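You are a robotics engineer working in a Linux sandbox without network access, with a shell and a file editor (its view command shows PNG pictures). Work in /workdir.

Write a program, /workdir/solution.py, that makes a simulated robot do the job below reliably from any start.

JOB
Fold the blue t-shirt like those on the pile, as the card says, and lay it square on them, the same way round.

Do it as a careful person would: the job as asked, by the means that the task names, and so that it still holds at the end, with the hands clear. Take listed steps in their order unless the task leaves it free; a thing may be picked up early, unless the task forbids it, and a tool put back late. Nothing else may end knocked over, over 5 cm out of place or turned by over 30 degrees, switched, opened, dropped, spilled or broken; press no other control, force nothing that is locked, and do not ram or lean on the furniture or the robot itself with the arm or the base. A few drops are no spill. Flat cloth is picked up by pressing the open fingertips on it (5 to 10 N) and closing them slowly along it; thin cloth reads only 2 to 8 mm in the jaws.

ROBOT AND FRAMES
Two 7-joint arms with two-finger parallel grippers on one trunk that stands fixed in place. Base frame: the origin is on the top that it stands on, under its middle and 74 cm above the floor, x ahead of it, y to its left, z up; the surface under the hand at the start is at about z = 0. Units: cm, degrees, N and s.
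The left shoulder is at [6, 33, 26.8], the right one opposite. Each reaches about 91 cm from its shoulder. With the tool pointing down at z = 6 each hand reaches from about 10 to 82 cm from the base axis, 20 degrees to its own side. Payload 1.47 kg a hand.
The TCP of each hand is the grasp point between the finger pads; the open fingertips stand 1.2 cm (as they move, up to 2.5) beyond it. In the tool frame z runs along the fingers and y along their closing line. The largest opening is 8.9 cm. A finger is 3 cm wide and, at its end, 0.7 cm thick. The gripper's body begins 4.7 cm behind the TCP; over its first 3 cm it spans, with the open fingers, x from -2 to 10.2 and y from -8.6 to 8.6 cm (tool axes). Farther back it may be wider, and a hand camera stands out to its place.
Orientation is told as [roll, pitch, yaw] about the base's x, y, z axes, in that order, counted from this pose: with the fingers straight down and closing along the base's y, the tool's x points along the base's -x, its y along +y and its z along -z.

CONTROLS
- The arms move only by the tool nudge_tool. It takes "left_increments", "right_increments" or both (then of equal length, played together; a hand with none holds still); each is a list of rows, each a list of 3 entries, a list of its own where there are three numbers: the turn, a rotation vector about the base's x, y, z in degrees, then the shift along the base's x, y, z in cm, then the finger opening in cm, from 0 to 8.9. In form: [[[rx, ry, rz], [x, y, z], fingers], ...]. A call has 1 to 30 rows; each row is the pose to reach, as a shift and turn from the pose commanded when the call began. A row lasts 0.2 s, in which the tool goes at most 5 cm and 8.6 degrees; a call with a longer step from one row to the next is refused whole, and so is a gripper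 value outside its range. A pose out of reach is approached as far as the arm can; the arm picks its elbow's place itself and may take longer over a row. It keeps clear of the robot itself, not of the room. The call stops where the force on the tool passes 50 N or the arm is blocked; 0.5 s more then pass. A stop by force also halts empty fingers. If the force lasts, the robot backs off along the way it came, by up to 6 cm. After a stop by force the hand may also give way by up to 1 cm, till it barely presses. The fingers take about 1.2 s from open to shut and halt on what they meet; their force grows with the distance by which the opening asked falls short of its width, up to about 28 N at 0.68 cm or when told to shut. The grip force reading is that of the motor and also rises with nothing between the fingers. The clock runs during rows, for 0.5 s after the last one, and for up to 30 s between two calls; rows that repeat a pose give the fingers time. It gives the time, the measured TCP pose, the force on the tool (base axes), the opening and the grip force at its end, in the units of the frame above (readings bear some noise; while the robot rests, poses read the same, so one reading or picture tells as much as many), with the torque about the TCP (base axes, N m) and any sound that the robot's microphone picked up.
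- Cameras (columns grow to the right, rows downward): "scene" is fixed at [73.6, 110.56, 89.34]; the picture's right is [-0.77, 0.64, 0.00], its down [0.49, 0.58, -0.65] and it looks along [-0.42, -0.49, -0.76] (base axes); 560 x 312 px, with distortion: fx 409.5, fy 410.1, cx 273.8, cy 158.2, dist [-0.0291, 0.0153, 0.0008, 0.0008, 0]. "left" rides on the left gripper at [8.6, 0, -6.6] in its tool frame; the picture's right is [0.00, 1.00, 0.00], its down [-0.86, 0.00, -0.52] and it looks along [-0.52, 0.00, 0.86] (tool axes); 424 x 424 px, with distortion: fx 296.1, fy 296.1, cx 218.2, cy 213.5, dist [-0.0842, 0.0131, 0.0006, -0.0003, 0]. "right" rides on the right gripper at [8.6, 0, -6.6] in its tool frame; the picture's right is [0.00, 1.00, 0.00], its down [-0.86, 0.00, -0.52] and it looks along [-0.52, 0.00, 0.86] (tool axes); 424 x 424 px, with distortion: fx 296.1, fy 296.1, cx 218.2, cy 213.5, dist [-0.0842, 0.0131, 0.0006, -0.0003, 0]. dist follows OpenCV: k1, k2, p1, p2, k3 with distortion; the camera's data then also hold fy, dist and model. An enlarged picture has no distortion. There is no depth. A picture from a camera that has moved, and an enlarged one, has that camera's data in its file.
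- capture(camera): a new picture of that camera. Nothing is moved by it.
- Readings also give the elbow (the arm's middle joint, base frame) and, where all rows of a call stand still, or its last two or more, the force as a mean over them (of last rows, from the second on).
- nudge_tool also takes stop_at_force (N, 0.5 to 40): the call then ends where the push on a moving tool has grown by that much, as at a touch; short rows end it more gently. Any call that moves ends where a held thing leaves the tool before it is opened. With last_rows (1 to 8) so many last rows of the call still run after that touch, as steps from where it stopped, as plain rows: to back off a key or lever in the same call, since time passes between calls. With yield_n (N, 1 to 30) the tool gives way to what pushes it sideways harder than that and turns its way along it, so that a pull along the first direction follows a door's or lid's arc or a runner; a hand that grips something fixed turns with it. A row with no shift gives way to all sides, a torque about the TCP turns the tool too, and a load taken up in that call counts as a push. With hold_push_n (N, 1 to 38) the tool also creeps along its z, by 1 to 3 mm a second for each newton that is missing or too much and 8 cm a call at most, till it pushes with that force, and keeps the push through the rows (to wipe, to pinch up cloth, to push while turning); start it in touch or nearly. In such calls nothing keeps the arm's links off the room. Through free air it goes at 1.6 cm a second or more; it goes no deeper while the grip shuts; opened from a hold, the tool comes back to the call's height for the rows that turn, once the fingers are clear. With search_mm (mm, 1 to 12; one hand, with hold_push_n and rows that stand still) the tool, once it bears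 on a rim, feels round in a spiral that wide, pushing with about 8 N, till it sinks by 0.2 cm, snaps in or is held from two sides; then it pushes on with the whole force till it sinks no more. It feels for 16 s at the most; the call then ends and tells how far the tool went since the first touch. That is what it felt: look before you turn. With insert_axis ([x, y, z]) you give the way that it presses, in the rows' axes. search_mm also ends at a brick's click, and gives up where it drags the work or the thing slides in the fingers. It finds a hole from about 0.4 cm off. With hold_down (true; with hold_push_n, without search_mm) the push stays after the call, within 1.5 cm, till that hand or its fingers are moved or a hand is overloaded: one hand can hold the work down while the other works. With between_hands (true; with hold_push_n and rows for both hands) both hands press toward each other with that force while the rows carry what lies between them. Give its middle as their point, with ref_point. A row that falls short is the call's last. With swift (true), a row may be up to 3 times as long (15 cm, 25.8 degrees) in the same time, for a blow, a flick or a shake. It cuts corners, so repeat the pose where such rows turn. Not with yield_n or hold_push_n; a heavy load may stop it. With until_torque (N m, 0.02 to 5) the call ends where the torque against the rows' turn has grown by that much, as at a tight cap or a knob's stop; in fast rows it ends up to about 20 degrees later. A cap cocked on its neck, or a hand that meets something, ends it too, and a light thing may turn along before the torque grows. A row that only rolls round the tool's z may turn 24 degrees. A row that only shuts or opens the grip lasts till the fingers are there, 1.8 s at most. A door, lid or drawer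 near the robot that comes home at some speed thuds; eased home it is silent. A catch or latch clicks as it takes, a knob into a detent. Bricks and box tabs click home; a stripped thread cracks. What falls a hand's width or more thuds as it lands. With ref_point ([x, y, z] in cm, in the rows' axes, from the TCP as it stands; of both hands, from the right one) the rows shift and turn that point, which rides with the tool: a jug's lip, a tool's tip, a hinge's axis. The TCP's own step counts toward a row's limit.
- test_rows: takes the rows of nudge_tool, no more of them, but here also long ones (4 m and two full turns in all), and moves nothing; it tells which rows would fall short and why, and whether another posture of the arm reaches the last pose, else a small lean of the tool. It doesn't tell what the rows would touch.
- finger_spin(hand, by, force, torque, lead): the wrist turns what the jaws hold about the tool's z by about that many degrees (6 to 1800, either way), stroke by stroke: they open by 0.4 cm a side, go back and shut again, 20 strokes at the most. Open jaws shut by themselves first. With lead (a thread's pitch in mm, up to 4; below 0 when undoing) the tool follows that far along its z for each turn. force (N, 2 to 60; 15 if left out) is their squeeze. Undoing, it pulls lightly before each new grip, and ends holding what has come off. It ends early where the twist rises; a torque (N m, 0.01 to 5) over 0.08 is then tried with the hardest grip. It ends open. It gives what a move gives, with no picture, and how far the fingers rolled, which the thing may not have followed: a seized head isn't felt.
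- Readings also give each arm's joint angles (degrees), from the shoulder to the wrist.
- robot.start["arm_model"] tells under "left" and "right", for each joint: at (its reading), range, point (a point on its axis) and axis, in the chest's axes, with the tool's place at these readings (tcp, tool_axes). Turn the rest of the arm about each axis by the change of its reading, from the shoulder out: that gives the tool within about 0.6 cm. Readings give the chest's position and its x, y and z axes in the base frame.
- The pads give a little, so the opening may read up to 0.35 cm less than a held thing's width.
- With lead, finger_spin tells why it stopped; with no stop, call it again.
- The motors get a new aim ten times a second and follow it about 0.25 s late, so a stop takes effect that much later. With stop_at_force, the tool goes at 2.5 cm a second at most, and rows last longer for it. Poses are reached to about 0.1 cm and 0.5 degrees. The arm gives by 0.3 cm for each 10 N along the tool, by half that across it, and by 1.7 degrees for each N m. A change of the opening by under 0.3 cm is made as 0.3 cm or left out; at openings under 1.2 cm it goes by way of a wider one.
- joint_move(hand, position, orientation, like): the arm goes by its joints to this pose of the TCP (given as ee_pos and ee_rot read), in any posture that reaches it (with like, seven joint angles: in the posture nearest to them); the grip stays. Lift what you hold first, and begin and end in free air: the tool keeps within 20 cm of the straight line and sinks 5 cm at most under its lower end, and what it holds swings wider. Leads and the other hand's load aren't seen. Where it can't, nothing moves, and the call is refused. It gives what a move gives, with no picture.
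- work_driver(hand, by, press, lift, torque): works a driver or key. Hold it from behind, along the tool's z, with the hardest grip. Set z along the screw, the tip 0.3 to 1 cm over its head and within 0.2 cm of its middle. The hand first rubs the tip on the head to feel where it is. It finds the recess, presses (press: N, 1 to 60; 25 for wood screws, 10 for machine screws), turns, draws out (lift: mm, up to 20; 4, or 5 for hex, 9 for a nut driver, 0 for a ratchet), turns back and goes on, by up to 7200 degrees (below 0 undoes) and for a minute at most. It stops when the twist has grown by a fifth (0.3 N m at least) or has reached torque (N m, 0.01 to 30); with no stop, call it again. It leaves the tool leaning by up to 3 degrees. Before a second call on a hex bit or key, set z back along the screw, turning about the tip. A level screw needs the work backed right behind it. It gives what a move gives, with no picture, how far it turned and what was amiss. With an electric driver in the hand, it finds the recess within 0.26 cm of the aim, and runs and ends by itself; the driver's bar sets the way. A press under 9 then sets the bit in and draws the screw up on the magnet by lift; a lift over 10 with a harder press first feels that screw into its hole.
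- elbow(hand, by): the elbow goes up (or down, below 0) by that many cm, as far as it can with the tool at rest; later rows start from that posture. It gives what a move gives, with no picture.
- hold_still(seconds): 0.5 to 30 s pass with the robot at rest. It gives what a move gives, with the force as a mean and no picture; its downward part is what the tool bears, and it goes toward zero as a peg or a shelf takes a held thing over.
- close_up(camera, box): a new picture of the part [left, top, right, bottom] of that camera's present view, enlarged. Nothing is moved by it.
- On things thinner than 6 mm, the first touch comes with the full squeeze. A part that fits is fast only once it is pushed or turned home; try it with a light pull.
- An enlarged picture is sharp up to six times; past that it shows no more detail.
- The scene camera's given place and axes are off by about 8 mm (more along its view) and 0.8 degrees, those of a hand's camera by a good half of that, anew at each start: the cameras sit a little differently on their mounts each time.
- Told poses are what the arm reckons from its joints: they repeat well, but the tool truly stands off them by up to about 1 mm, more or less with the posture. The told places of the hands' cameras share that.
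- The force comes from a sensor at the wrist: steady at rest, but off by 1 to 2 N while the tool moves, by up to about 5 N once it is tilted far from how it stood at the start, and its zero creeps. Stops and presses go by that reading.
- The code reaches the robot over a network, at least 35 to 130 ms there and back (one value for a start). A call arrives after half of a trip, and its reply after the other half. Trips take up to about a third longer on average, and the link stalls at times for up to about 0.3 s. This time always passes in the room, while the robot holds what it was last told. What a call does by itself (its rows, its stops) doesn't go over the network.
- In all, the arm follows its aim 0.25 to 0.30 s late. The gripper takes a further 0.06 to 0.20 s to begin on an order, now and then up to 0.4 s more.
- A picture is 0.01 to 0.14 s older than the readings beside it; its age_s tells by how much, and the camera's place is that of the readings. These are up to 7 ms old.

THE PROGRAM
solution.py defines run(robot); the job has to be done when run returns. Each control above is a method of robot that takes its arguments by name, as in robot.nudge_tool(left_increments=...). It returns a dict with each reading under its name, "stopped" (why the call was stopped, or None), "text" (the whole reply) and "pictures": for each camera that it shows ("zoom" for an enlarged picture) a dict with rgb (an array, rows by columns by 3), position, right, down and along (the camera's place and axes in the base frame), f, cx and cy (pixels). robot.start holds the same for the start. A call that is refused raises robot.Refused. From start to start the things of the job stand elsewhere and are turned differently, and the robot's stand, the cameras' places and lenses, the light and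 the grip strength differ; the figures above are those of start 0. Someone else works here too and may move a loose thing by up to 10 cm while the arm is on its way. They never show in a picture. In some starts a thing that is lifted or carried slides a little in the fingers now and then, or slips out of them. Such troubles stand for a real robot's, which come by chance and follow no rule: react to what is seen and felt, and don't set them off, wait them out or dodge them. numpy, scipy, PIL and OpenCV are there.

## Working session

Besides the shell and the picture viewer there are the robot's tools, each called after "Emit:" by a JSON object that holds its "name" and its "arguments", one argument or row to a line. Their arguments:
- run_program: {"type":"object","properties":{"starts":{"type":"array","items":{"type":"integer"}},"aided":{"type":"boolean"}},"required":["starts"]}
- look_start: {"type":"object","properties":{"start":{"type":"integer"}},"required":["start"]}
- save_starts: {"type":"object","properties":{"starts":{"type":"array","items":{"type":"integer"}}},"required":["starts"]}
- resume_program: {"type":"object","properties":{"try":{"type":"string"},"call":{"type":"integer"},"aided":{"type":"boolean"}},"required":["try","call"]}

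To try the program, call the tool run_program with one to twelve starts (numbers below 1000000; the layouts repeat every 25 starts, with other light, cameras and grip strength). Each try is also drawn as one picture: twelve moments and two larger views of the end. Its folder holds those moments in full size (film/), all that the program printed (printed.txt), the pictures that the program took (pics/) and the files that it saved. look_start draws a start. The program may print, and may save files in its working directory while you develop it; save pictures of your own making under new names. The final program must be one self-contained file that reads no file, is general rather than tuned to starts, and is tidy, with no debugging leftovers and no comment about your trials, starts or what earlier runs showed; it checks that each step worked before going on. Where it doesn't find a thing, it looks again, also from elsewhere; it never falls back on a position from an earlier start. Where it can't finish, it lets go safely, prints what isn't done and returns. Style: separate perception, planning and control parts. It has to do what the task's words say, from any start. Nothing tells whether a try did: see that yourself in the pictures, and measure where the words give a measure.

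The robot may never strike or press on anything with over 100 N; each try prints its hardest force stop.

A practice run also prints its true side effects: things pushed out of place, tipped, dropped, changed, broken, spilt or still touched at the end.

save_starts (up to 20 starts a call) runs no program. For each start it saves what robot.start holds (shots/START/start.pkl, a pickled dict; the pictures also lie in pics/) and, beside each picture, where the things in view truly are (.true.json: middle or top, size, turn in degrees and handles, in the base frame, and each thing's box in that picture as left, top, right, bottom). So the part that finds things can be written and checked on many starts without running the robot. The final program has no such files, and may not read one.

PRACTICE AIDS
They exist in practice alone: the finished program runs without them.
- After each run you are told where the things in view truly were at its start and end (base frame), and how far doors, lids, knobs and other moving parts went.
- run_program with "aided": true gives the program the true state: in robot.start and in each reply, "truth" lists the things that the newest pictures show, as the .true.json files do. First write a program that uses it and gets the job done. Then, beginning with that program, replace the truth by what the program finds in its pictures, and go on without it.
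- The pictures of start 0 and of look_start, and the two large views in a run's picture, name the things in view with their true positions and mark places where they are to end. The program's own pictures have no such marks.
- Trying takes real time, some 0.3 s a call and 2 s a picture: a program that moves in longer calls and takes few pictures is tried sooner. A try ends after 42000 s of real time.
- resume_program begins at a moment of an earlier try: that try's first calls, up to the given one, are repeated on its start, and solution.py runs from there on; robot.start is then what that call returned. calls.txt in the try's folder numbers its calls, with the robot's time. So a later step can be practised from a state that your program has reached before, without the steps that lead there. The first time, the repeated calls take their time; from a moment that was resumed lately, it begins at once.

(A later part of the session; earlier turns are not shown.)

```bash
cd /workdir; cat src/c_plan.py src/d_control.py
```

```text
# ------------------------------------------------------------------ planning

class Aim:
    """Where a hand's shut fingertips go. Yaw is the side that its camera stands out to;
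    lean points to where the wrist stands and is as long as the tilt in degrees."""

    FIELDS = ("tip", "yaw", "opening", "lean")

    def __init__(self, tip=None, yaw=None, opening=None, lean=None):
        self.tip = None if tip is None else np.asarray(tip, float)
        self.lean = None if lean is None else np.zeros(2) + lean
        self.yaw, self.opening = yaw, opening

    def after(self, last):
        return Aim(*[getattr(last if getattr(self, name) is None else self, name) for name in self.FIELDS])

    def toward(self, other, share):
        return Aim(*[(1 - share) * getattr(self, name) + share * getattr(other, name) for name in self.FIELDS])


def both(left, right, **pace):
    return {"left": left, "right": right, **pace}


def other(hand):
    return HANDS[1 - HANDS.index(hand)]


class Site:
    """The table, with x toward its front edge and y along that edge toward the pile and on to the table's end."""

    def __init__(self, edge, end, pile, shoulders):
        self.edge, self.end = edge, end
        self.home = self.pile = pile
        self.shoulders = {hand: shoulders[hand][:2] for hand in HANDS}
        self.mast = -0.25 * (self.shoulders["left"] + self.shoulders["right"])
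        self.feet = np.array([self.mast, *self.shoulders.values()])
        self.bed = self.plan_bed()
        self.clearing = self.plan_clearing()
        self.stand = self.plan_stand()
        self.parking = self.plan_parking()

    def crowding(self, hand, xy):
        """By how much a hand there lacks room from the robot itself."""
        limits = ((self.shoulders[hand], 21.0), (self.shoulders[other(hand)], 15.0), (self.mast, MAST_ROOM))
        return sum(excess(limit - distance(xy, centre)) for centre, limit in limits)

    def room(self, points):
        """How near the robot's feet come to those points."""
        return np.linalg.norm(np.reshape(points, (-1, 1, 2)) - self.feet, axis=-1).min()

    def rubbing(self, line):
        return excess(7.0 - self.room(along(line)))

    def plan_bed(self):
        """Where the open shirt lies: along the table's edge, the collar away from the pile."""
        def cost(bed):
            spots = (("right", (-13, 6)), ("right", (12, 0)), ("left", (-13, 65)), ("left", (-12.5, 4)))
            rubbing = self.rubbing(bed.outer([[-FOLD_HALF - 1, 2], [-FOLD_HALF - 1, HEM_CORNER[1]]]))
            return (3 * sum(self.crowding(hand, bed.outer(spot)) for hand, spot in spots) + 12 * rubbing
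                    + 2.5 * bed.origin[0] + 0.1 * abs(bed.origin[1] + BED_LENGTH - self.home.origin[1]))

        return min((Placement([self.edge - inset, y], 0) for inset in np.arange(23.5, 26.1, 0.5)
                    for y in np.arange(min(12.0, self.end - BED_LENGTH - 3), -30, -0.5)), key=cost)

    def plan_parking(self):
        """Where the pile waits while the shirt needs the room."""
        clear = self.bed.origin[1] + BED_LENGTH
        if self.home.origin[1] > clear + 1:
            return self.home
        lane = max(self.home.origin[0] + 0.7, self.loading(self.stand).origin[0])
        return Placement([lane, min(clear + 3.5, self.end - 3)], 0)

    def plan_clearing(self):
        """Where the shirt is lifted by the right hand and its tail is within the left one's reach."""
        def cost(spot):
            return (self.crowding("left", spot - [10, 0]) + self.crowding("right", spot + TAIL_DRAG)
                    + excess(distance(spot, self.shoulders["right"]) - 66) + excess(spot[1] - self.bed.origin[1] - 48)
                    + 0.1 * abs(spot[1] - self.bed.origin[1] - 37))

        return min((np.array([self.edge - 20, y]) for y in range(-10, 60)), key=cost)

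    def plan_stand(self):
        """Where the folded shirt lies ready, so that both hands can draw it onto the pile beside it."""
        def cost(stand):
            pile = self.loading(stand)
            stretch = excess(distance(pile.outer([15.5, 12]), self.shoulders["right"]) - 76)
            rubbing = (self.rubbing(stand.outer([[-18, 8], [-18, -8], [-15, -14.5], [18, -14.5]]))
                       + self.rubbing(pile.outer([[-19.5, -14], [-19.5, 30]])))
            crowding = (self.crowding("right", stand.outer([3, -4])) + self.crowding("left", stand.outer([-9, 12]))
                        + self.crowding("left", pile.outer([-7, 12])))
            shift = pile.origin - self.home.origin
            return (stretch + 4 * (rubbing + crowding + excess(0.7 - shift[0])) + 0.5 * excess(shift[0] - 2)
                    + 0.1 * abs(shift[1]) + 0.15 * abs(pile.angle - self.home.angle))

        return min((Placement([self.edge - inset, y], angle) for inset in np.arange(18.5, 25)
                    for y in range(-20, 25) for angle in (0, 3, 6)), key=cost)

    @staticmethod
    def loading(parcel):
        """Where the pile has to be for a folded shirt that lies there."""
        return Placement(parcel.outer([0, LOADING_GAP]), parcel.angle)

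    @property
    def pile_start(self):
        return self.pile.outer(PILE_HALF * [[1, -1], [-1, -1]])[:, 1].min()

    def trail(self, hand):
        """Where that hand lifts the shirt clear of the table, and where it goes from there to lay the tail out."""
        if hand == "right":
            return self.clearing, self.clearing + TAIL_DRAG
        start = self.clearing - [0, 14]
        return start, start + TAIL_DRAG * [1, -1]

    def free_spot(self):
        """Where there is room to put the shirt down."""
        return np.array([self.edge - 21, min(self.clearing[1] - 5, self.pile_start - 19)])

    def floor(self, xy):
        """The highest thing that fingers can meet there."""
        return PILE_TOP if (abs(self.pile.inner(xy[:2])) - PILE_HALF).max() < 2.0 else 0.0

    def above(self, xy, height):
        return at(xy, self.floor(xy) + height)

    def rest(self, hand):
        """Where a hand waits, out of the other's way."""
        x, y = self.shoulders[hand]
        tip = [x + 22, y + 42, 46] if hand == "left" else [x + 31, min(y + 4, self.stand.origin[1] - 26), 35]
        return Aim(tip, 45, WIDE, 0)

    @staticmethod
    def lookout(xy, height, yaw=0.0):
        """Where the left hand's camera looks down on that spot."""
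        return Aim(at(xy, height), yaw, WIDE, -18 * heading(yaw))

    def overview(self, hand):
        """Where that hand's camera sees all of the open shirt."""
        if hand == "left":
            return Aim([self.edge - 21, self.bed.origin[1] + 40, 56], 0, WIDE, [-18, 7])
        return Aim([self.edge - 21, self.bed.origin[1] + 22, 52], 0, WIDE, [-18, -14])

    def grip(self, hand, xy, closing, opening=3.5):
        """A pinch on the table with the fingers closing along that bearing and the camera away from the arm."""
        xy = np.array([min(xy[0], self.edge - 1.7 - abs(heading(closing)[0])), xy[1]])
        outward = bearing(xy - self.shoulders[hand]) - (20 if hand == "right" else 0)
        return Aim(self.above(xy, 0), outward + wrap(closing + 90 - outward, 180), opening, 0)

    def corner_grip(self, hand, corner, closing=None):
        """A pinch just inside that corner, or as much farther in as the robot's mast demands."""
        spot = min((corner.outer([-inset, 0]) for inset in np.arange(1.9, 7, 0.5)),
                   key=lambda xy: excess(MAST_ROOM - 1 - distance(xy, self.mast)))
        return self.grip(hand, spot, corner.angle if closing is None else closing, 4.0)

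    def reaches(self, hand, xy):
        return distance(xy, self.shoulders[hand]) < ARM_REACH


def loose_end(outline, site, missed):
    """The corner of a heap that most likely is an end of the shirt: sharp and far out.

    It should be easy for the right hand to take, and not one of the spots where that has failed."""
    def cost(corner):
        spot = corner.origin
        awkward = [spot[0] > site.edge - 1, site.crowding("right", spot) > 3]
        awkward += [distance(spot, xy) < 4 for xy in missed]
        return (corner.width - 2 * distance(spot, outline.points.mean(0)) - 0.5 * spot[0] + 100 * sum(awkward)
                + 40 * (not site.reaches("right", spot)))

    return min(outline.corners(3.0), key=cost)


def tail_end(outline, way):
    """The corner that trails farthest that way; of two that lie about as far, the one farther in on the table."""
    corners = outline.corners()
    farthest = max(corners, key=lambda corner: way * corner.origin[1])
    rivals = [corner for corner in corners if way * (farthest.origin[1] - corner.origin[1]) < 9 and corner.width < 135]
    return min(rivals + [farthest], key=lambda corner: corner.origin[0])


def holding_up(site, width):
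    """The hands that far apart, high before the table's edge."""
    middle = np.array([site.edge + 3, site.bed.origin[1] + 39, 56])
    return both(Aim(middle + [0, width / 2, 0], 90, lean=0), Aim(middle - [0, width / 2, 0], 90, lean=0))


def draping_path(site, span, slack):
    """What hangs between the hands comes to lie with its lowest part outermost and that much of its top in folds."""
    right = min((np.array([site.edge - DRAPE_INSET, site.bed.origin[1] + y]) for y in range(5, 9)),
                key=lambda xy: excess(MAST_ROOM + 2.5 - distance(xy, site.mast)))
    left = right + [0, span - 1.5]
    outset = np.array([24, 0, 44]) + excess(29 - slack) * np.array([1, 0, -1])
    back = [0.4 * excess(slack - 30), 0]
    return [both(Aim(at(left, 0) + outset), Aim(at(right, 0) + outset)),
            both(Aim(at(left, slack)), Aim(at(right, slack)), speed=16),
            both(Aim(site.above(left + back, 5)), Aim(at(right + back, 3)))]


def laying_path(site, span, overreach):
    """Held by a shoulder and the hem, the shirt hangs out before the table and is then drawn onto it over the edge.

    The overreach is how much farther out from the shirt's middle the hem is held; that part is laid back over it."""
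    def held(x, z, hem=(0.0, 1.0), lean=0.0, **pace):
        y = site.bed.origin[1] + SHOULDER_GRIP[1]
        out, rise = overreach * np.array(hem)
        return both(Aim([x + out, y + np.sqrt(span ** 2 - out ** 2 - rise ** 2), z + rise], 90, lean=[lean, 0]),
                    Aim([x, y, z], 90, lean=0), **pace)

    fold = site.bed.origin[0] - FOLD_HALF + 1.5
    path = [held(site.edge + 8, 50), {"rows": 3}, held(site.edge + 7, 22), held(site.edge + 4, 5),
            held(fold + 8, 4.5, (0, 1.4), 8, speed=15), held(fold, 2.0, (0, 1.8), 14, speed=12)]
    if overreach:
        arc = (((0, 1), 14), ((0.6, 0.6), 7), ((0.85, 0.1), 0))
        path += [held(fold, 1.8, hem, lean, speed=12) for hem, lean in arc]
    return path


def outer_ends(shirt, overreach):
    """Just inside the shoulder on the outer fold line, and just inside the hem that far beyond the line."""
    across = shirt.hem.inner(shirt.corner)[1] + HEM_CORNER[0] - FOLD_GRIP - overreach
    return both(shirt.hem.outer([shirt.outline.extent(shirt.hem, 0, across) - 1.9, across]),
                shirt.collar.outer([FOLD_GRIP, 1.9 - shirt.outline.extent(shirt.collar, -90, FOLD_GRIP)]))


def turning_over(shirt, spots, folds):
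    """Arcs that take the held spots of the shirt over its outer fold line."""
    path = []
    for angle in (50, 90, 130, 180):
        station = {"speed": 15.0, "rows": 3}
        for hand, (across, down) in spots.items():
            flap = (across - folds[hand] - 0.8) * heading(angle)
            station[hand] = Aim(at(shirt.outer([folds[hand] + 0.8 + flap[0], down]), max(2.2, 0.9 * flap[1] + 0.7)))
        path.append(station)
    return path


def rolling_over(shirt, spot, tip):
    """A low arc that takes the sleeve, held at that spot short of its tip, over the outer fold line."""
    across, down = spot
    end = 0.8 * (tip - across) - 5.4
    return [{"right": Aim(at(shirt.outer([across + share * (end - across), down]), height)), "speed": 13.0}
            for share, height in ((0.08, 6), (0.4, 10), (0.72, 9), (0.94, 5.5), (1.0, 3))]


def turning_path(site, start, goal):
    """Places on the folded shirt's way, with its turn made clear of the robot's feet and the table's edge."""
    def cost(spot):
        return (excess(31 - site.room(spot)) + 0.5 * excess(spot[0] - site.edge + 23)
                + 0.1 * (distance(start.origin, spot) + distance(spot, goal.origin)))

    spot = min(goal.origin + lattice((-8, 1), (0, 40), 1.0).reshape(-1, 2), key=cost)
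    if abs(wrap(goal.angle - start.angle)) < 20:
        return [start, start.toward(goal, 1.0)]
    turning = [Placement(spot, start.toward(goal, share).angle) for share in (0.05, 0.35, 0.7, 1.04)]
    return [start, *turning, Placement(goal.origin, turning[-1].angle)]


def next_push(site):
    """The side of the pile to push on, as the way from its middle to that side, and how far to move it."""
    pile = site.pile
    shift = pile.inner(site.home.origin)
    axis = int(abs(shift[1]) > min(3.0, abs(shift[0])))
    shift[1 - axis] = np.clip(shift[1 - axis], -0.15 * abs(shift[axis]), 0.15 * abs(shift[axis]))
    side = -np.sign(shift[axis]) * PILE_HALF[axis] * pile.axes[axis]
    shift = shift @ pile.axes
    if site.rubbing(pile.outer(-PILE_HALF) + np.array([[0, 0], shift])):
        shift[0] = max(shift[0], 0.0)
    return side, shift


def shoulder_spots(site, strip):
    """Where the hands take the strip by its shoulders: as near its sides as the robot's mast allows."""
    def spot(across):
        return np.array([across, 1.9 - strip.outline.extent(strip, -90, across)])

    inner, outer = strip.sides([7])[0] - [1.9, 1.6]
    shift = min(np.arange(0, 2.6, 0.25),
                key=lambda shift: excess(MAST_ROOM - distance(strip.outer(spot(shift - inner)), site.mast)))
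    return both(spot(shift - inner), spot(outer))


def folding_line(site, strip, middle, travel):
    """Where the lifted shoulders are drawn back to, so that the hands can carry them all the way over."""
    def cost(line):
        inner, outer = line.outer([[-FOLD_HALF, 0], [FOLD_HALF, 0]])
        left, right = site.shoulders["left"], site.shoulders["right"]
        onward = travel * line.axes[1]
        crowding = (excess(7.5 - distance(inner, site.mast)) + excess(14 - distance(inner, right))
                    + excess(16 - distance(outer, right)))
        strain = excess(distance(outer + onward, right) - 74) + excess(20.5 - distance(inner + onward, left))
        return 4 * crowding + strain + 0.3 * abs(line.origin - middle).sum()

    origins = [middle + [x, y] @ strip.axes for x in range(0, 6) for y in range(-32, 0)]
    return min((Placement(origin, bearing(strip.hem - origin) - 90) for origin in origins), key=cost)


def two_handed(frame, spots, height, lean, speed):
    """Both hands at their spots in that frame, leaning along its y."""
    return {**{hand: Aim(at(frame.outer(spot), height), frame.angle, lean=lean * frame.axes[1])
               for hand, spot in spots.items()}, "speed": speed}


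def drawing_back(start, line, spots):
    """The shoulders are raised, drawn taut and taken back to the folding line."""
    taut = {hand: spot * [1.03, 1] for hand, spot in spots.items()}
    return [two_handed(start, taut, 5, 10, 12), two_handed(start.toward(line, 0.1), taut, 15, 45, 12),
            two_handed(line, taut, 17, 45, 12)]


def carrying_over(site, line, spots, travel):
    """The shoulders go over to the hem, so high that the half that lies on the table is not dragged along."""
    def held(gone, height, lean, speed):
        turned = {hand: spot * [1, 1 - 2 * gone / travel] + [0, gone] for hand, spot in spots.items()}
        return two_handed(line, turned, height, lean, speed)

    landing = 25 if line.inner(site.shoulders["left"])[1] < travel else 8
    return [held(12, 17, 65, 18), held(travel - 26, 17.5, 35, 18), held(travel - 8.5, 18.5, landing, 18), {"rows": 2},
            held(travel - 2.5, 10, landing, 12), held(travel, 2, landing, 12)]


def stroking_collar(parcel, height):
    """Two fingertips side by side brush from the chest out over the collar."""
    def aim(beyond, z):
        return {"left": Aim(at(parcel.outer(parcel.mark.origin - [beyond, 0]), z), parcel.angle + 180, 6.5, 0)}

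    return [aim(5, 12), aim(5, 5), *[{**aim(beyond, height), "speed": 9.0} for beyond in (8, 20)], aim(21, 12)]


def towing(parcel, pile, spots):
    """The held side is raised so high that little of the shirt rubs on the pile, and is laid on the pile's far side.

    The goal allows for how the cloth shifts as the fingers let go."""
    goal = Placement(pile.outer([-0.6, -0.8]), pile.angle - 2.0)

    def short_of_goal(back):
        return Placement(goal.outer([0, -back]), goal.angle)

    places = ((parcel, 8), (parcel.toward(goal, 0.25), 17), (parcel.toward(goal, 0.55), 19),
              (short_of_goal(5.8), 18), (short_of_goal(1.8), 11), (goal, PILE_TOP + 2.2))
    return [two_handed(frame, spots, height, 8, 13) for frame, height in places]


# ------------------------------------------------------------------- control

class Arms:
    """Both arms, moved by their fingertips in the working frame."""

    FINGER = 2.5
    HAND_LENGTH = 27.2
    WRIST_OFFSET = 7.6
    WRIST_RANGE = (19.0, 62.5)

    def __init__(self, robot):
        self.robot = robot
        self.state = robot.start
        self.model = robot.start["arm_model"]
        self.aims = {}
        self.camera_bias = {}
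        self.set_frame(0.0)

    def set_frame(self, angle):
        for aim in self.aims.values():
            aim.tip = spin(self.angle - angle).apply(aim.tip)
            aim.lean = spin(self.angle - angle).apply(at(aim.lean, 0))[:2]
            aim.yaw += self.angle - angle
        self.angle = angle
        self.to_base = spin(angle)
        chest = np.array(self.state["chest position"])
        self.shoulders = {hand: spin(-angle).apply(chest + self.model[hand]["point"][0]) for hand in HANDS}

    def call(self, name, **arguments):
        try:
            reply = getattr(self.robot, name)(**arguments)
        except self.robot.Refused as refusal:
            raise Trouble(f"{name} was refused: {refusal}")
        if "left_ee_pos" in reply:
            self.state = reply
        return reply

    def picture(self, camera):
        data = self.call("capture", camera=camera)["pictures"][camera]
        return Picture(data, self.to_base.inv(), self.camera_bias.get(camera, (0.0, 0.0)))

    def measured(self, hand):
        return (np.array(self.state[hand + "_ee_pos"], float),
                Rotation.from_euler("xyz", self.state[hand + "_ee_rot"], degrees=True))

    def tip(self, hand):
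        position, turn = self.measured(hand)
        return self.to_base.inv().apply(position - self.FINGER * turn.apply(UP))

    def holds(self, hand, thickness=0.09):
        return self.aims[hand].opening == 0 and self.state[hand + "_opening"] > thickness

    def holding(self):
        return [hand for hand in HANDS if self.holds(hand)]

    def contorted(self, hand):
        angles = self.state[hand + "_joint angles"]
        return max(abs(angles[2]), abs(angles[4])) > 25

    def azimuth(self, hand, xy):
        return bearing(self.to_base.apply(at(xy, 0) - self.shoulders[hand])) - self.angle

    def leaning(self, hand, aim):
        """The hand's turn: as asked, but leaning as far as the arm's reach and the trunk demand."""
        turn = Rotation.from_rotvec(np.cross(UP, at(aim.lean, 0)), degrees=True) * spin(aim.yaw + 180)
        ahead = at(heading(-self.angle), 0)
        own_side = self.to_base.apply(aim.tip)[1] * (1 if hand == "left" else -1)
        lacking = np.interp(own_side, (-3, 4), (15, 7)) - (aim.tip + self.HAND_LENGTH * turn.apply(UP)) @ ahead
        crowding = np.clip(lacking / self.HAND_LENGTH, 0, 0.7)
        turn = Rotation.from_rotvec(np.cross(UP, ahead) * np.arcsin(crowding)) * turn
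        offset = aim.tip - self.shoulders[hand]
        hinge = np.cross(unit(at(offset, 0)), UP)
        angles = np.radians(np.arange(-40, 110, 0.5))
        backs = Rotation.from_rotvec(angles[:, None] * hinge).apply(turn.apply(UP))
        wrists = offset + self.HAND_LENGTH * backs + self.WRIST_OFFSET * np.cross(hinge, backs)
        stretch = np.linalg.norm(wrists, axis=1)
        excess = np.maximum(0, np.maximum(self.WRIST_RANGE[0] - stretch, stretch - self.WRIST_RANGE[1]))
        excess += np.maximum(0, 12.0 - wrists @ unit(at(offset, 0)))
        return Rotation.from_rotvec(angles[np.argmin(excess + 5.0 * abs(angles))] * hinge) * turn

    def levelled(self, hand, aim):
        """The aim, turned as little as it takes for both fingertips of a leaning hand to touch."""
        def cost(yaw):
            tilt = abs(self.leaning(hand, Aim(yaw=yaw, lean=0).after(aim)).apply([0, 1, 0])[2])
            return 1000 * max(0.0, tilt - 0.1) + abs(yaw - aim.yaw)

        return Aim(yaw=min(aim.yaw + np.arange(-90, 91, 10), key=cost)).after(aim)

    def pose(self, hand, aim):
        turn = self.to_base * self.leaning(hand, aim)
        return self.to_base.apply(aim.tip) + self.FINGER * turn.apply(UP), turn

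    def swing(self, hand, aim):
        """Take an empty hand there by its joints, elbow up and wrist in the middle of its range."""
        position, turn = self.pose(hand, aim)
        sense = np.sign(self.model[hand]["axis"][0][2])
        azimuth = self.azimuth(hand, aim.tip)
        like = [sense * (azimuth + self.angle), -15, 0, 90, 0, 80, sense * wrap(azimuth - aim.yaw)]
        self.call("joint_move", hand=hand, position=position.tolist(),
                  orientation=turn.as_euler("xyz", degrees=True).tolist(), like=[float(q) for q in like])
        self.aims[hand] = aim

    def relax(self, hand, aim):
        """Bring the arm into its usual posture at that aim, if it finds a way there."""
        with suppress(Trouble):
            self.swing(hand, aim)

    def leg(self, starts, goals, speed, least_rows):
        """Position, turn and aim of each hand, row by row from the starts to the goals."""
        longest = max(np.linalg.norm(goals[hand].tip - starts[hand].tip) for hand in goals)
        count = max(least_rows, int(np.ceil(longest / (0.2 * speed))))

        def poses(share):
            aims = {hand: starts[hand].toward(goals[hand], share) for hand in goals}
            return {hand: (*self.pose(hand, aim), aim) for hand, aim in aims.items()}

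        rows, last = [], poses(0.0)
        for index in range(1, count + 1):
            following = poses(index / count)
            turns = {hand: (following[hand][1] * last[hand][1].inv()).as_rotvec() for hand in goals}
            parts = int(np.ceil(max(max(np.linalg.norm(following[hand][0] - last[hand][0]) / 4.8,
                                        np.degrees(np.linalg.norm(turns[hand])) / 8.0, 0.1) for hand in goals)))
            for share in np.arange(1, parts + 1) / parts:
                rows.append({hand: ((1 - share) * last[hand][0] + share * following[hand][0],
                                    Rotation.from_rotvec(share * turns[hand]) * last[hand][1],
                                    following[hand][2]) for hand in goals})
            last = following
        return rows

    def move(self, *stations, **options):
        """Go through the stations: dicts of an Aim for each hand that moves, with speed (cm/s) or rows.

        Gives the reason if the hands do not get to the last one."""
        hands = [hand for hand in HANDS if any(hand in station for station in stations)]
        aims, rows = {hand: self.aims[hand] for hand in hands}, []
        for station in stations:
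            goals = {hand: station.get(hand, Aim()).after(aims[hand]) for hand in hands}
            rows += self.leg(aims, goals, station.get("speed", 22.0), station.get("rows", 1))
            aims = goals
        origins = {hand: self.measured(hand) for hand in hands}
        stopped = None
        while rows and not stopped:
            rows = self.lead_in(origins, rows[0]) + rows
            batch, rows = rows[:30], rows[30:]
            increments = {hand + "_increments": [
                [(row[hand][1] * origins[hand][1].inv()).as_rotvec(degrees=True).tolist(),
                 (row[hand][0] - origins[hand][0]).tolist(), float(np.clip(row[hand][2].opening, 0, WIDE))]
                for row in batch] for hand in hands}
            stopped = self.call("nudge_tool", **increments, **options)["stopped"]
            for hand in hands:
                on_track = distance(self.measured(hand)[0], batch[-1][hand][0]) < 0.8
                origins[hand] = batch[-1][hand][:2] if on_track else self.measured(hand)
                if stopped:
                    aims[hand] = Aim(opening=aims[hand].opening).after(self.reached(hand, batch))
        misses = {hand: distance(self.tip(hand), aims[hand].tip) for hand in hands}
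        for hand, miss in misses.items():
            self.aims[hand] = Aim(self.tip(hand)).after(aims[hand]) if stopped or miss > 1.5 else aims[hand]
        return stopped or ("a hand does not get there" if max(misses.values()) > 4 else None)

    def reached(self, hand, rows):
        """The aim of the row at which the hand stands."""
        position, turn = self.measured(hand)
        return min((row[hand] for row in rows),
                   key=lambda pose: distance(pose[0], position) + 20 * (pose[1] * turn.inv()).magnitude())[2]

    @staticmethod
    def lead_in(origins, row):
        """Rows that bridge the gap if the hands stand too far from the first row."""
        turns = {hand: (row[hand][1] * turn.inv()).as_rotvec() for hand, (_, turn) in origins.items()}
        parts = int(np.ceil(max(max(np.linalg.norm(row[hand][0] - origins[hand][0]) / 4.98,
                                    np.degrees(np.linalg.norm(turns[hand])) / 8.55) for hand in origins)))
        return [{hand: (position + (row[hand][0] - position) * index / parts,
                        Rotation.from_rotvec(turns[hand] * index / parts) * turn, row[hand][2])
                 for hand, (position, turn) in origins.items()} for index in range(1, parts)]
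```

```bash
cd /workdir; cat src/e_job.py
```

```text
class Job:
    """The steps of the job, each checked before the next."""

    def __init__(self, robot):
        self.arms = Arms(robot)
        self.site = None
        self.outline = None
        self.on_pile = False
        self.pile_under_top = Placement([0, 0], 0)

    # -- looking

    def survey(self):
        """Find the pile, the table's edge and its end; two views of the pile tell how the camera sits."""
        arms = self.arms
        arms.swing("right", Aim([36, -40, 35], 0, WIDE, 0))
        for spot, yaw in (([37, 40], 15), ([25, 58], 15), ([45, 25], 0), ([40, 55], -30)):
            arms.swing("left", Aim(at(spot, 58), yaw, WIDE, -31 * heading(yaw)))
            pile = find_pile(arms.picture("left")) or find_pile(arms.picture("scene"))
            if pile is None:
                continue
            sightings = []
            for turn in (120, 0):
                self.go({"left": Site.lookout(pile.outer(PRINT_ON_PILE), 56, pile.angle + turn)})
                sightings.append(find_pile(arms.picture("left"), pile.origin))
            if all(sightings):
                shift = (sightings[0].origin - sightings[1].origin) @ pile.axes.T
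                bias = np.linalg.solve(Placement([0, 0], 120).axes.T - np.eye(2), shift)
                arms.camera_bias["left"] = bias * (np.linalg.norm(bias) < 2)
            picture = arms.picture("left")
            pile = find_pile(picture, pile.origin)
            edge = pile and find_edge(picture, pile, (17, 45), (-50, 25))
            if edge:
                break
        else:
            raise Trouble("the pile and the table's edge were not found")
        room = free_run(picture, Placement(pile.origin, edge.angle + 90), (21, 50))
        frame = Placement([0, 0], edge.angle)
        pile = Placement(frame.inner(pile.origin), pile.angle - edge.angle)
        arms.set_frame(edge.angle)
        self.site = Site(frame.inner(edge.origin)[0], pile.origin[1] + room, pile, arms.shoulders)

    def view_from(self, lookout, hand="left"):
        """A picture of that hand's camera. The other hand makes way unless it holds the shirt."""
        arms, idle = self.arms, other(hand)
        self.send({hand: lookout} if arms.holds(idle) else {hand: lookout, idle: self.site.rest(idle)})
        if distance(arms.tip(hand), lookout.tip) > 8:
            raise Trouble(f"the {hand} hand has no room to look")
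        return arms.picture(hand)

    def look(self, height=0.5, lookout=None, hand="left"):
        """The shirt's outline on the bare table."""
        site = self.site
        picture = self.view_from(lookout or site.overview(hand), hand)
        self.outline = TopView(picture, site.edge, (site.bed.origin[1] - 35, site.pile_start - 0.4), height).cloth()
        return self.outline

    def look_at_heap(self):
        """A near view of the shirt, wherever it lies on the table. If no hand sees it there, it may be on the pile."""
        self.on_pile = False
        for hand in HANDS:
            with suppress(Trouble):
                heap = self.look(hand=hand).points.mean(0)
                return self.look(0.5, Site.lookout([self.site.edge - 22, heap[1]], 46))
        self.on_pile = True
        raise Trouble("the shirt is not in view")

    def look_at_pile(self, expected):
        for shift, height in ((0, 50), (-18, 58), (12, 58)):
            top = find_pile(self.view_from(Site.lookout(expected + [0, shift], height)), expected)
            if top:
                self.site.pile = Placement(top.outer(self.pile_under_top.origin), top.angle + self.pile_under_top.angle)
                return self.site.pile
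        raise Trouble("the pile is not in view")

    def look_at_stack(self, height):
        site = self.site
        picture = self.view_from(Site.lookout(site.pile.origin, 52))
        return TopView(picture, site.edge + 3, site.pile.origin[1] + np.array([-26, 26]), height).cloth()

    # -- handling

    def go(self, *stations):
        stopped = self.arms.move(*stations)
        if stopped:
            raise Trouble(stopped)

    def send(self, aims):
        """Take empty hands to aims in free air; by their joints if the straight way is barred or contorts an arm."""
        arms = self.arms
        arms.move(aims)
        for hand, aim in aims.items():
            if arms.contorted(hand) or distance(arms.tip(hand), aim.tip) > 4:
                arms.relax(hand, aim)

    def carry(self, *stations):
        self.go(*stations)
        for hand in HANDS:
            if self.arms.aims[hand].opening == 0 and not self.arms.holds(hand):
                raise Trouble(f"the {hand} hand has no cloth in it")

    def touch(self, grips, force, approach=14.0):
        arms = self.arms
        grips = {hand: arms.levelled(hand, grip) for hand, grip in grips.items()}
        self.go({hand: Aim(grip.tip + approach * UP).after(grip) for hand, grip in grips.items()},
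                {hand: Aim(grip.tip + 2.2 * UP) for hand, grip in grips.items()})
        for hand, grip in grips.items():
            if distance(arms.tip(hand)[:2], grip.tip[:2]) > 1.5:
                raise Trouble(f"the {hand} hand does not get there")
            arms.move({hand: Aim(at(grip.tip, -1.5)), "speed": 2.5}, stop_at_force=force)

    def pinch(self, grips, least=both(0.15, 0.15)):
        """Pinch up at least that much cloth; a hand that gets less tries again farther in."""
        arms = self.arms
        for approach in (14.0, 4.0, 4.0):
            self.touch(grips, 5.0, approach)
            self.go({hand: Aim(arms.aims[hand].tip - 0.14 * UP) for hand in grips},
                    {hand: Aim(opening=0) for hand in grips})
            grips = {hand: Aim(grip.tip + at(self.outline.inward(grip.tip[:2]), 0)).after(grip)
                     for hand, grip in grips.items() if not arms.holds(hand, least[hand])}
            if not grips:
                return
            self.go({hand: Aim(arms.aims[hand].tip + 0.5 * UP, opening=grip.opening) for hand, grip in grips.items()})
        raise Trouble("the fingers get no hold of the cloth")

    def held_spots(self, frame):
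        return {hand: frame.inner(self.arms.tip(hand)[:2]) for hand in HANDS}

    def release(self, wipes):
        """Let go, stroking the pinched edge flat on the way out."""
        ends = {hand: self.arms.aims[hand].tip + at(wipe, 0) for hand, wipe in wipes.items()}
        ends = {hand: at(end, max(end[2], self.site.floor(end) + 1.5)) for hand, end in ends.items()}
        self.go({hand: Aim(opening=2.5) for hand in ends},
                {**{hand: Aim(end) for hand, end in ends.items()}, "speed": 8.0},
                {hand: Aim(end + 12 * UP) for hand, end in ends.items()})

    def slide(self, hand, places, spot):
        """Press two fingertips on that spot of a flat thing and slide it from the first place through the others."""
        arms, start = self.arms, places[0]
        self.touch({hand: Aim(self.site.above(start.outer(spot), 0), start.angle + 90, WIDE, 0)}, 3.5)
        yaw, height = arms.aims[hand].yaw, arms.tip(hand)[2]
        aims = [Aim(at(place.outer(spot), height), yaw + place.angle - start.angle) for place in places[1:]]
        arms.move(*[{hand: aim, "speed": 11.0, "rows": 3} for aim in (Aim(), *aims)], hold_push_n=7.0)
        lifted = {hand: Aim(at(arms.tip(hand), 14))}
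        if arms.move(lifted):
            self.go(lifted)

    def hoist(self, hand, xy):
        """Lift the shirt clear of the table and the pile, and take it over that spot."""
        self.on_pile = False
        self.arms.move({hand: Aim(at(self.arms.tip(hand), 62), lean=0)})
        self.arms.move({hand: Aim(at(xy, 72))}, {"rows": 3})

    def put_down(self):
        """Lay whatever the hands still hold on the bare table, and take them away."""
        arms, spot = self.arms, self.site.free_spot()
        holding = arms.holding()
        if len(holding) == 2:
            arms.move({hand: Aim(at(arms.tip(hand), 40)) for hand in HANDS},
                      both(Aim(at(spot + [0, 16], 40), lean=0), Aim(at(spot - [0, 16], 40), lean=0)))
        for hand in HANDS:
            if hand not in holding[:1]:
                self.withdraw(hand)
        for hand in holding[:1]:
            self.hoist(hand, spot - [0, 12])
            arms.move({hand: Aim(at(spot, 44))}, {hand: Aim(at(spot + [0, 12], 6))})
            self.withdraw(hand)

    def withdraw(self, hand):
        tip = self.arms.tip(hand)
        self.arms.move({hand: Aim(at(tip, max(tip[2], self.site.floor(tip) + 1)), opening=4.0)},
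                       {hand: Aim(at(tip, max(tip[2], 25)))})
        self.send({hand: self.site.rest(hand)})

    def take_from_pile(self):
        """Take hold of a shirt that lies badly on the pile: by what hangs over most, or else by its chest."""
        site = self.site
        self.put_down()
        self.outline = self.look_at_stack(PILE_TOP)
        overhang = (abs(site.pile.inner(self.outline.rim)) - PILE_HALF).max(1)
        spot = self.outline.rim[overhang.argmax()]
        spot = spot + 2 * self.outline.inward(spot) if overhang.max() > 8 else site.pile.outer([-12, 0])
        hand = "right" if site.reaches("right", spot + [0, 8]) else "left"
        self.send({other(hand): site.rest(other(hand))})
        self.pinch({hand: site.grip(hand, spot, site.pile.angle + 90, 4.5)})

    # -- making room

    def slide_pile(self, goal):
        pile = self.look_at_pile(self.site.pile.origin)
        for _ in range(4):
            if distance(pile.origin, goal.origin) < 1.6:
                return
            self.slide("left", [pile, goal], [-0.5, -3])
            pile = self.look_at_pile(goal.origin)
        raise Trouble("the pile does not slide")

    def push_pile_home(self):
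        """With the fingertips against the lowest shirt's side, so that the top one is left as it lies."""
        site = self.site
        for _ in range(6):
            if distance(site.pile.origin, site.home.origin) < 2.8:
                return
            side, shift = next_push(site)
            behind = unit(side)
            start = site.pile.origin + side + 4.7 * behind
            end = start - 4 * behind + shift
            self.go({"left": Aim(at(start, 16), 45 + wrap(bearing(side) - 45, 180), WIDE, 15 * behind)},
                    {"left": Aim(at(start, -0.5)), "speed": 12.0}, {"left": Aim(at(end, -0.5)), "speed": 8.0},
                    {"left": Aim(at(end + 3 * behind, 0))}, {"left": Aim(at(end + 3 * behind, 14))})
            self.look_at_pile(site.pile.origin + shift)
        raise Trouble("pushing does not get it there")

    # -- opening the heap

    def take_heap(self):
        """The right hand takes a loose end of the shirt; if it gets no hold, the next best one."""
        missed = []
        for _ in range(4):
            corner = loose_end(self.look_at_heap(), self.site, missed)
            with suppress(Trouble):
                return self.take_end(corner)
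            missed.append(corner.origin)
            self.put_down()
        raise Trouble("the fingers get no hold of the shirt")

    def take_end(self, corner):
        """The right hand takes a corner; the left one fetches it first if it lies too far off."""
        site = self.site
        if not site.reaches("right", corner.outer([-2, 0])):
            spot = np.array([site.edge - 18, site.clearing[1] - 12])
            self.send({"right": site.rest("right")})
            self.pinch({"left": site.corner_grip("left", corner)})
            self.carry({"left": Aim(at(corner.origin, 20))}, {"left": Aim(at(spot + [0, 8], 30))},
                       {"left": Aim(at(spot, 2))})
            self.release({"left": (0, -3)})
            corner = min(self.look().corners(), key=lambda found: distance(found.origin, spot))
        self.go({"left": site.rest("left")})
        self.pinch({"right": site.corner_grip("right", corner)})

    def take_tail(self, holder):
        """The shirt hangs out from that hand and trails on the table; the other one takes its far end.

        If too little trails, the shirt is held by its middle; then it is laid down and taken up by that end."""
        site = self.site
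        for _ in range(4):
            start, end = site.trail(holder)
            free, way, tip = other(holder), np.sign(start[1] - end[1]), self.arms.tip(holder)
            self.carry({holder: Aim(at((tip[:2] + start) / 2, max(tip[2], 22)))})
            self.carry({free: site.rest(free)}, {holder: Aim(at(start, 80), 90, lean=0)},
                       {"rows": 4}, {holder: Aim(at(end, 48)), "speed": 18})
            tail = tail_end(self.look(hand=free), way)
            if way * (tail.origin[1] - end[1]) > 12:
                return self.pinch({free: site.corner_grip(free, tail)})
            self.carry({free: site.rest(free)}, {holder: Aim(at(start, 56))}, {"rows": 3},
                       {holder: Aim(at(0.85 * start + 0.15 * end, 34))}, {holder: Aim(at(end, 5)), "speed": 18})
            self.withdraw(holder)
            self.take_end(tail_end(self.look(), way))
            holder = "right"
        raise Trouble("the shirt does not hang out")

    def spread(self, slack=None):
        """Raise both held points and draw them gently apart. Gives the length of cloth between them."""
        arms, site = self.arms, self.site
        self.carry({hand: Aim(at(arms.tip(hand), max(arms.tip(hand)[2], 16))) for hand in HANDS},
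                   holding_up(site, slack or np.clip(distance(arms.tip("left"), arms.tip("right")), 40, 56)))
        arms.move({**holding_up(site, 80), "speed": 2.5}, stop_at_force=2.0)
        if len(arms.holding()) < 2:
            raise Trouble("the shirt slipped out while it was spread")
        return distance(arms.tip("left"), arms.tip("right"))

    def drape(self, span, slack):
        """Lay what hangs between the hands on the table. The right hand lets go and looks."""
        self.carry(*draping_path(self.site, span, slack))
        self.release({"right": (0, -2)})
        return Drape(self.look(hand="right"), self.site.edge - DRAPE_INSET, span)

    def regrip(self, drape, slack):
        """Take hold of two better points of the draped shirt. Gives the slack that the next drape needs."""
        site = self.site
        if drape.reach < 11 and slack > 12:
            self.pinch({"right": site.corner_grip("right", drape.dropped)})
            return 12
        if drape.right_sleeve and not drape.hem:
            self.pinch({"right": site.corner_grip("right", drape.lowest)})
            return 37
        self.release({"left": (0, 0)})
        if drape.hem:
            self.pinch(both(site.corner_grip("left", drape.hem[1], 90), site.corner_grip("right", drape.dropped)))
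            return 29
        if drape.left_sleeve:
            self.pinch(both(site.corner_grip("left", drape.lowest), site.corner_grip("right", drape.dropped)))
            return 37
        self.take_end(drape.lowest)
        self.take_tail("right")
        return 32

    def take_by_side(self):
        """From any two points, regrip till the right hand has a shoulder and the left the very corner of the hem.

        Under both sleeves hangs the whole hem. Under a sleeve and the opposite hem corner hangs the other
        sleeve, with its shoulder and the collar."""
        slack, by_hem = 32, False
        for _ in range(10):
            self.mind_time()
            span = self.spread()
            diagonal = by_hem or span > 76.5
            drape = self.drape(span, min(slack, 29) if diagonal else slack)
            if diagonal and drape.left_sleeve:
                shirt = drape.left_sleeve
                self.pinch({"right": Aim(at(shirt.outer(SHOULDER_GRIP), 0), shirt.angle + 90, 3.5, 0)})
                return self.spread()
            slack, by_hem = self.regrip(drape, slack), bool(drape.hem)
        raise Trouble("the shirt does not come untangled")

    def lay_out(self, span, overreach):
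        """Draw the shirt onto the table; the side that lies beyond the hands comes to lie on top."""
        self.carry(*laying_path(self.site, span, overreach))
        self.release({"left": (2.5 if overreach else -1.5, 0), "right": (-1.5, 0)})
        shirt = OpenShirt(self.look(), self.site.bed)
        if shirt.miss > 2.5 or shirt.skew > 8:
            raise Trouble("the shirt does not lie open")
        return shirt

    def turn_over(self, shirt, overreach):
        """Lift the open shirt by its outer side and lay it out on its other face."""
        ends = outer_ends(shirt, overreach)
        self.pinch({hand: self.site.grip(hand, end, shirt.angle) for hand, end in ends.items()})
        self.carry({hand: Aim(at(end - [4, 0], 16)) for hand, end in ends.items()},
                   {hand: Aim(at(end - [4, 0], 44)) for hand, end in ends.items()})
        length = distance(*ends.values())
        return self.lay_out(max(min(self.spread(length) - 1, 63.5), length + 0.5), overreach)

    def open_out(self):
        """Bring the shirt to lie open, back up, with its inner side and sleeve folded in.

        Held by the hem's corner, front and back hang together; only the last turn is made on the fold line."""
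        shirt = self.lay_out(min(self.take_by_side() - 1, 63), CORNER_OVERREACH)
        for _ in range(4):
            front_up = shirt.outline.shows_print()
            shirt = self.turn_over(shirt, 0.0 if front_up else CORNER_OVERREACH)
            if front_up and shirt.lies_true() and not shirt.outline.shows_print():
                return shirt
        raise Trouble("the shirt does not come to lie flat on its front")

    # -- folding

    def fold_outer_side(self, shirt):
        """Turn the outer side in by its hem corner and its sleeve's root; that draws the sleeve onto the table.

        The left hand keeps the hem corner in place till the sleeve is folded in as well."""
        site = self.site
        grips = {"left": site.grip("left", shirt.corner - [1.7, 1.8] @ shirt.axes, shirt.angle),
                 "right": site.grip("right", shirt.outer([22.5, 12]), shirt.angle)}
        if min(shirt.inner(grip.tip[:2])[0] for grip in grips.values()) < FOLD_HALF + 4:
            raise Trouble("the outer side does not lie on the table")
        folds = {"left": STRIP_WIDTH - shirt.outline.extent(shirt, 180, -60) + 1.1,
                 "right": 0.75 * STRIP_WIDTH - 0.5 * shirt.outline.extent(shirt, 180, -12) + 2.6}
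        self.pinch(grips)
        self.carry(*turning_over(shirt, self.held_spots(shirt), folds))
        self.release({"right": -2 * shirt.axes[0]})
        outline = self.look(1.0, hand="right")
        self.fold_outer_sleeve(shirt, outline)
        surplus = outline.extent(shirt, 0, 61) + outline.extent(shirt, 180, -61) - STRIP_WIDTH
        if surplus > 1:
            shift = at(min(1.5 * surplus, 6) * shirt.axes[0], 0)
            self.carry({"left": Aim(self.arms.aims["left"].tip - shift), "speed": 8.0})
        self.release({"left": -2.5 * shirt.axes[0]})
        return Strip(self.look(1.0), site.bed)

    def fold_outer_sleeve(self, shirt, outline):
        """Roll what sticks out of the sleeve over onto the back."""
        site = self.site
        shirt = Placement(find_collar(outline, site.bed, (-10, 9))[0].origin, shirt.angle)
        reach, down = find_sleeve_tip(outline, shirt, site.edge)
        if reach > FOLD_HALF + 2:
            self.pinch({"right": site.grip("right", shirt.outer([reach - 1.6, down]), shirt.angle)})
            self.carry(*rolling_over(shirt, self.held_spots(shirt)["right"], reach))
            self.release({"right": -4.5 * shirt.axes[0]})

    def take_shoulders(self, strip):
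        """Pinch the strip at both shoulders. So near the robot, each arm first needs its usual posture."""
        grips = {hand: Aim(at(strip.outer(spot), 0), strip.angle, 3.8, 0)
                 for hand, spot in shoulder_spots(self.site, strip).items()}
        self.arms.relax("left", Aim(at(strip.outer([0, 12]), 30), strip.angle, WIDE, 0))
        self.go({"left": Aim(grips["left"].tip + 14 * UP).after(grips["left"])})
        self.arms.relax("right", Aim(at(strip.outer([16, 12]), 30), strip.angle, WIDE, 0))
        self.pinch(grips, both(0.25, 0.25))

    def fold_across(self, strip):
        """Carry the shoulders over to the hem, so that the hem ends up behind and the front on top."""
        arms, site = self.arms, self.site
        widths = strip.sides(range(8, 62, 3)).sum(1)
        if widths.max() > 31.3 or widths.min() < 25:
            raise Trouble("the sides are not folded in evenly")
        flat = arms.picture("scene")
        self.take_shoulders(strip)
        start = Placement((arms.tip("left") + arms.tip("right"))[:2] / 2, strip.angle)
        across, down = strip.inner(start.origin)
        travel = 2 * (FOLD_LENGTH - down) - FOLD_LOSS
        line = folding_line(site, strip, start.origin, travel)
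        self.carry(*drawing_back(start, line, self.held_spots(start)))

        trailing = strip.inner(line.origin)[1] + np.array([37, 50])
        middle = np.diff(strip.sides(np.arange(*trailing, 2))).mean() / 2
        drift = sideways_shift(flat, arms.picture("scene"), strip, trailing)
        landing = strip.outer([across + middle + drift - 0.3, trailing.mean()])
        line = Placement(line.origin, bearing(landing - line.origin) - 90)
        self.carry(*carrying_over(site, line, self.held_spots(line), travel))
        self.release({hand: 5 * line.axes[1] for hand in HANDS})

    def finish_parcel(self):
        """Stroke the collar out if it still lies turned back, and measure the folded shirt."""
        parcel = place = Parcel(self.look(1.5))
        for height in (1.9, 1.3):
            if not parcel.shows_collar():
                self.go(*stroking_collar(parcel, height))
                parcel = Parcel(self.look(1.5))
            if distance(parcel.origin, place.origin) > 5:
                self.slide("left", [parcel, place], [3, 0])
                parcel = Parcel(self.look(1.5))
        if not parcel.shows_collar() or abs(parcel.size - FOLDED_SIZE).max() > 2.2 or parcel.bulge() > 1.45:
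            raise Trouble("the shirt is not folded neatly and to size")
        return parcel

    # -- putting it on the pile

    def turn_round(self, parcel):
        """Slide the folded shirt to its stand, turning it the way round of the pile."""
        stand = self.site.stand
        for _ in range(4):
            self.go({"left": self.site.rest("left")})
            self.arms.relax("right", Aim(at(parcel.origin, 18), parcel.angle + 90, WIDE, 0))
            self.slide("right", turning_path(self.site, parcel, stand), [3, -2])
            parcel = Parcel(self.look(1.5, Site.lookout(stand.origin, 48)))
            if abs(wrap(stand.angle - parcel.angle)) < 7 and distance(stand.origin, parcel.origin) < 2.5:
                return parcel
        raise Trouble("the folded shirt did not turn")

    def stack(self, parcel):
        """Tow the folded shirt up onto the pile by both ends of the side next to it, with all layers in the grip."""
        pile = self.site.pile
        hem = 2 * parcel.size[0] - HEM_CORNER[1] + 2
        lengthwise = {"left": hem + 3.0 - parcel.size[0] / 2, "right": parcel.size[0] / 2 - 2.6}
        spots = {hand: np.array([x, parcel.outline.extent(parcel, 90, -x) - 1.9]) for hand, x in lengthwise.items()}
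        self.pinch({hand: Aim(at(parcel.outer(spot), 0.8), parcel.angle, 4.5, 8 * parcel.axes[1])
                    for hand, spot in spots.items()}, both(0.65, 0.5))
        self.on_pile = True
        self.carry(*towing(parcel, pile, self.held_spots(parcel)))
        self.release({hand: 1.5 * pile.axes[1] for hand in HANDS})

    def check_stack(self, parcel, bare_pile):
        pile = self.site.pile
        stack = self.look_at_stack(PILE_TOP + 1.0)
        overhang = (abs(pile.inner(stack.rim)) - PILE_HALF).max()
        if max(overhang, parcel.edge_miss(parcel.placed_on(bare_pile, stack), pile)) > 2.3:
            raise Trouble("the shirt does not lie square on the pile")
        top = self.look_at_pile(pile.origin)
        self.pile_under_top = Placement(top.inner(pile.origin), pile.angle - top.angle)
        self.site.pile = pile

    # -- the whole job

    def pick_up(self):
        """Take the shirt by two ends, with the pile out of the way. A hand that has the shirt keeps it if it can."""
        arms, site = self.arms, self.site
        with suppress(Trouble):
            if self.on_pile and not arms.holding():
                self.take_from_pile()
            parked = distance(site.pile.origin, site.parking.origin) < 2 and not self.on_pile
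            if arms.holding() == ["right"] or arms.holding() == ["left"] and parked:
                holder = arms.holding()[0]
                self.withdraw(other(holder))
                if not parked:
                    self.hoist(holder, site.stand.origin - [0, 4])
                    self.carry({holder: Aim(at(arms.tip(holder), 48))})
                    self.slide_pile(site.parking)
                return self.take_tail(holder)
        self.put_down()
        self.slide_pile(site.parking)
        self.take_heap()
        self.take_tail("right")

    def attempt(self):
        site = self.site
        self.pick_up()
        self.fold_across(self.fold_outer_side(self.open_out()))
        parcel = self.turn_round(self.finish_parcel())
        self.slide_pile(site.loading(parcel))
        bare_pile = self.look_at_stack(PILE_TOP)
        self.stack(parcel)
        self.check_stack(parcel, bare_pile)

    def mind_time(self):
        if self.arms.state["clock"] > TIME_LIMIT:
            raise TimeUp("time is up")

    def fold_and_stack(self):
        """Whenever a step fails, the shirt is taken up and opened out anew."""
        for count in range(ATTEMPTS):
            self.mind_time()
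            try:
                return self.attempt()
            except Trouble as trouble:
                print(f"Attempt {count + 1} failed: {trouble}.")
        raise Trouble("no attempt worked")

    def tidy_up(self):
        """Let go of everything, bring the pile back to its place and take the hands away."""
        if self.arms.holding():
            self.put_down()
        try:
            if self.on_pile:
                self.push_pile_home()
            else:
                self.slide_pile(self.site.home)
        finally:
            for hand in HANDS:
                self.withdraw(hand)


def run(robot):
    job = Job(robot)
    try:
        job.survey()
        job.fold_and_stack()
    except (Trouble, TimeUp) as reason:
        print(f"Not done: the shirt does not lie neatly folded on the pile ({reason}).")
    try:
        if job.site:
            job.tidy_up()
    except Trouble as reason:
        print(f"Not done: the pile may not be back in its place ({reason}).")
```

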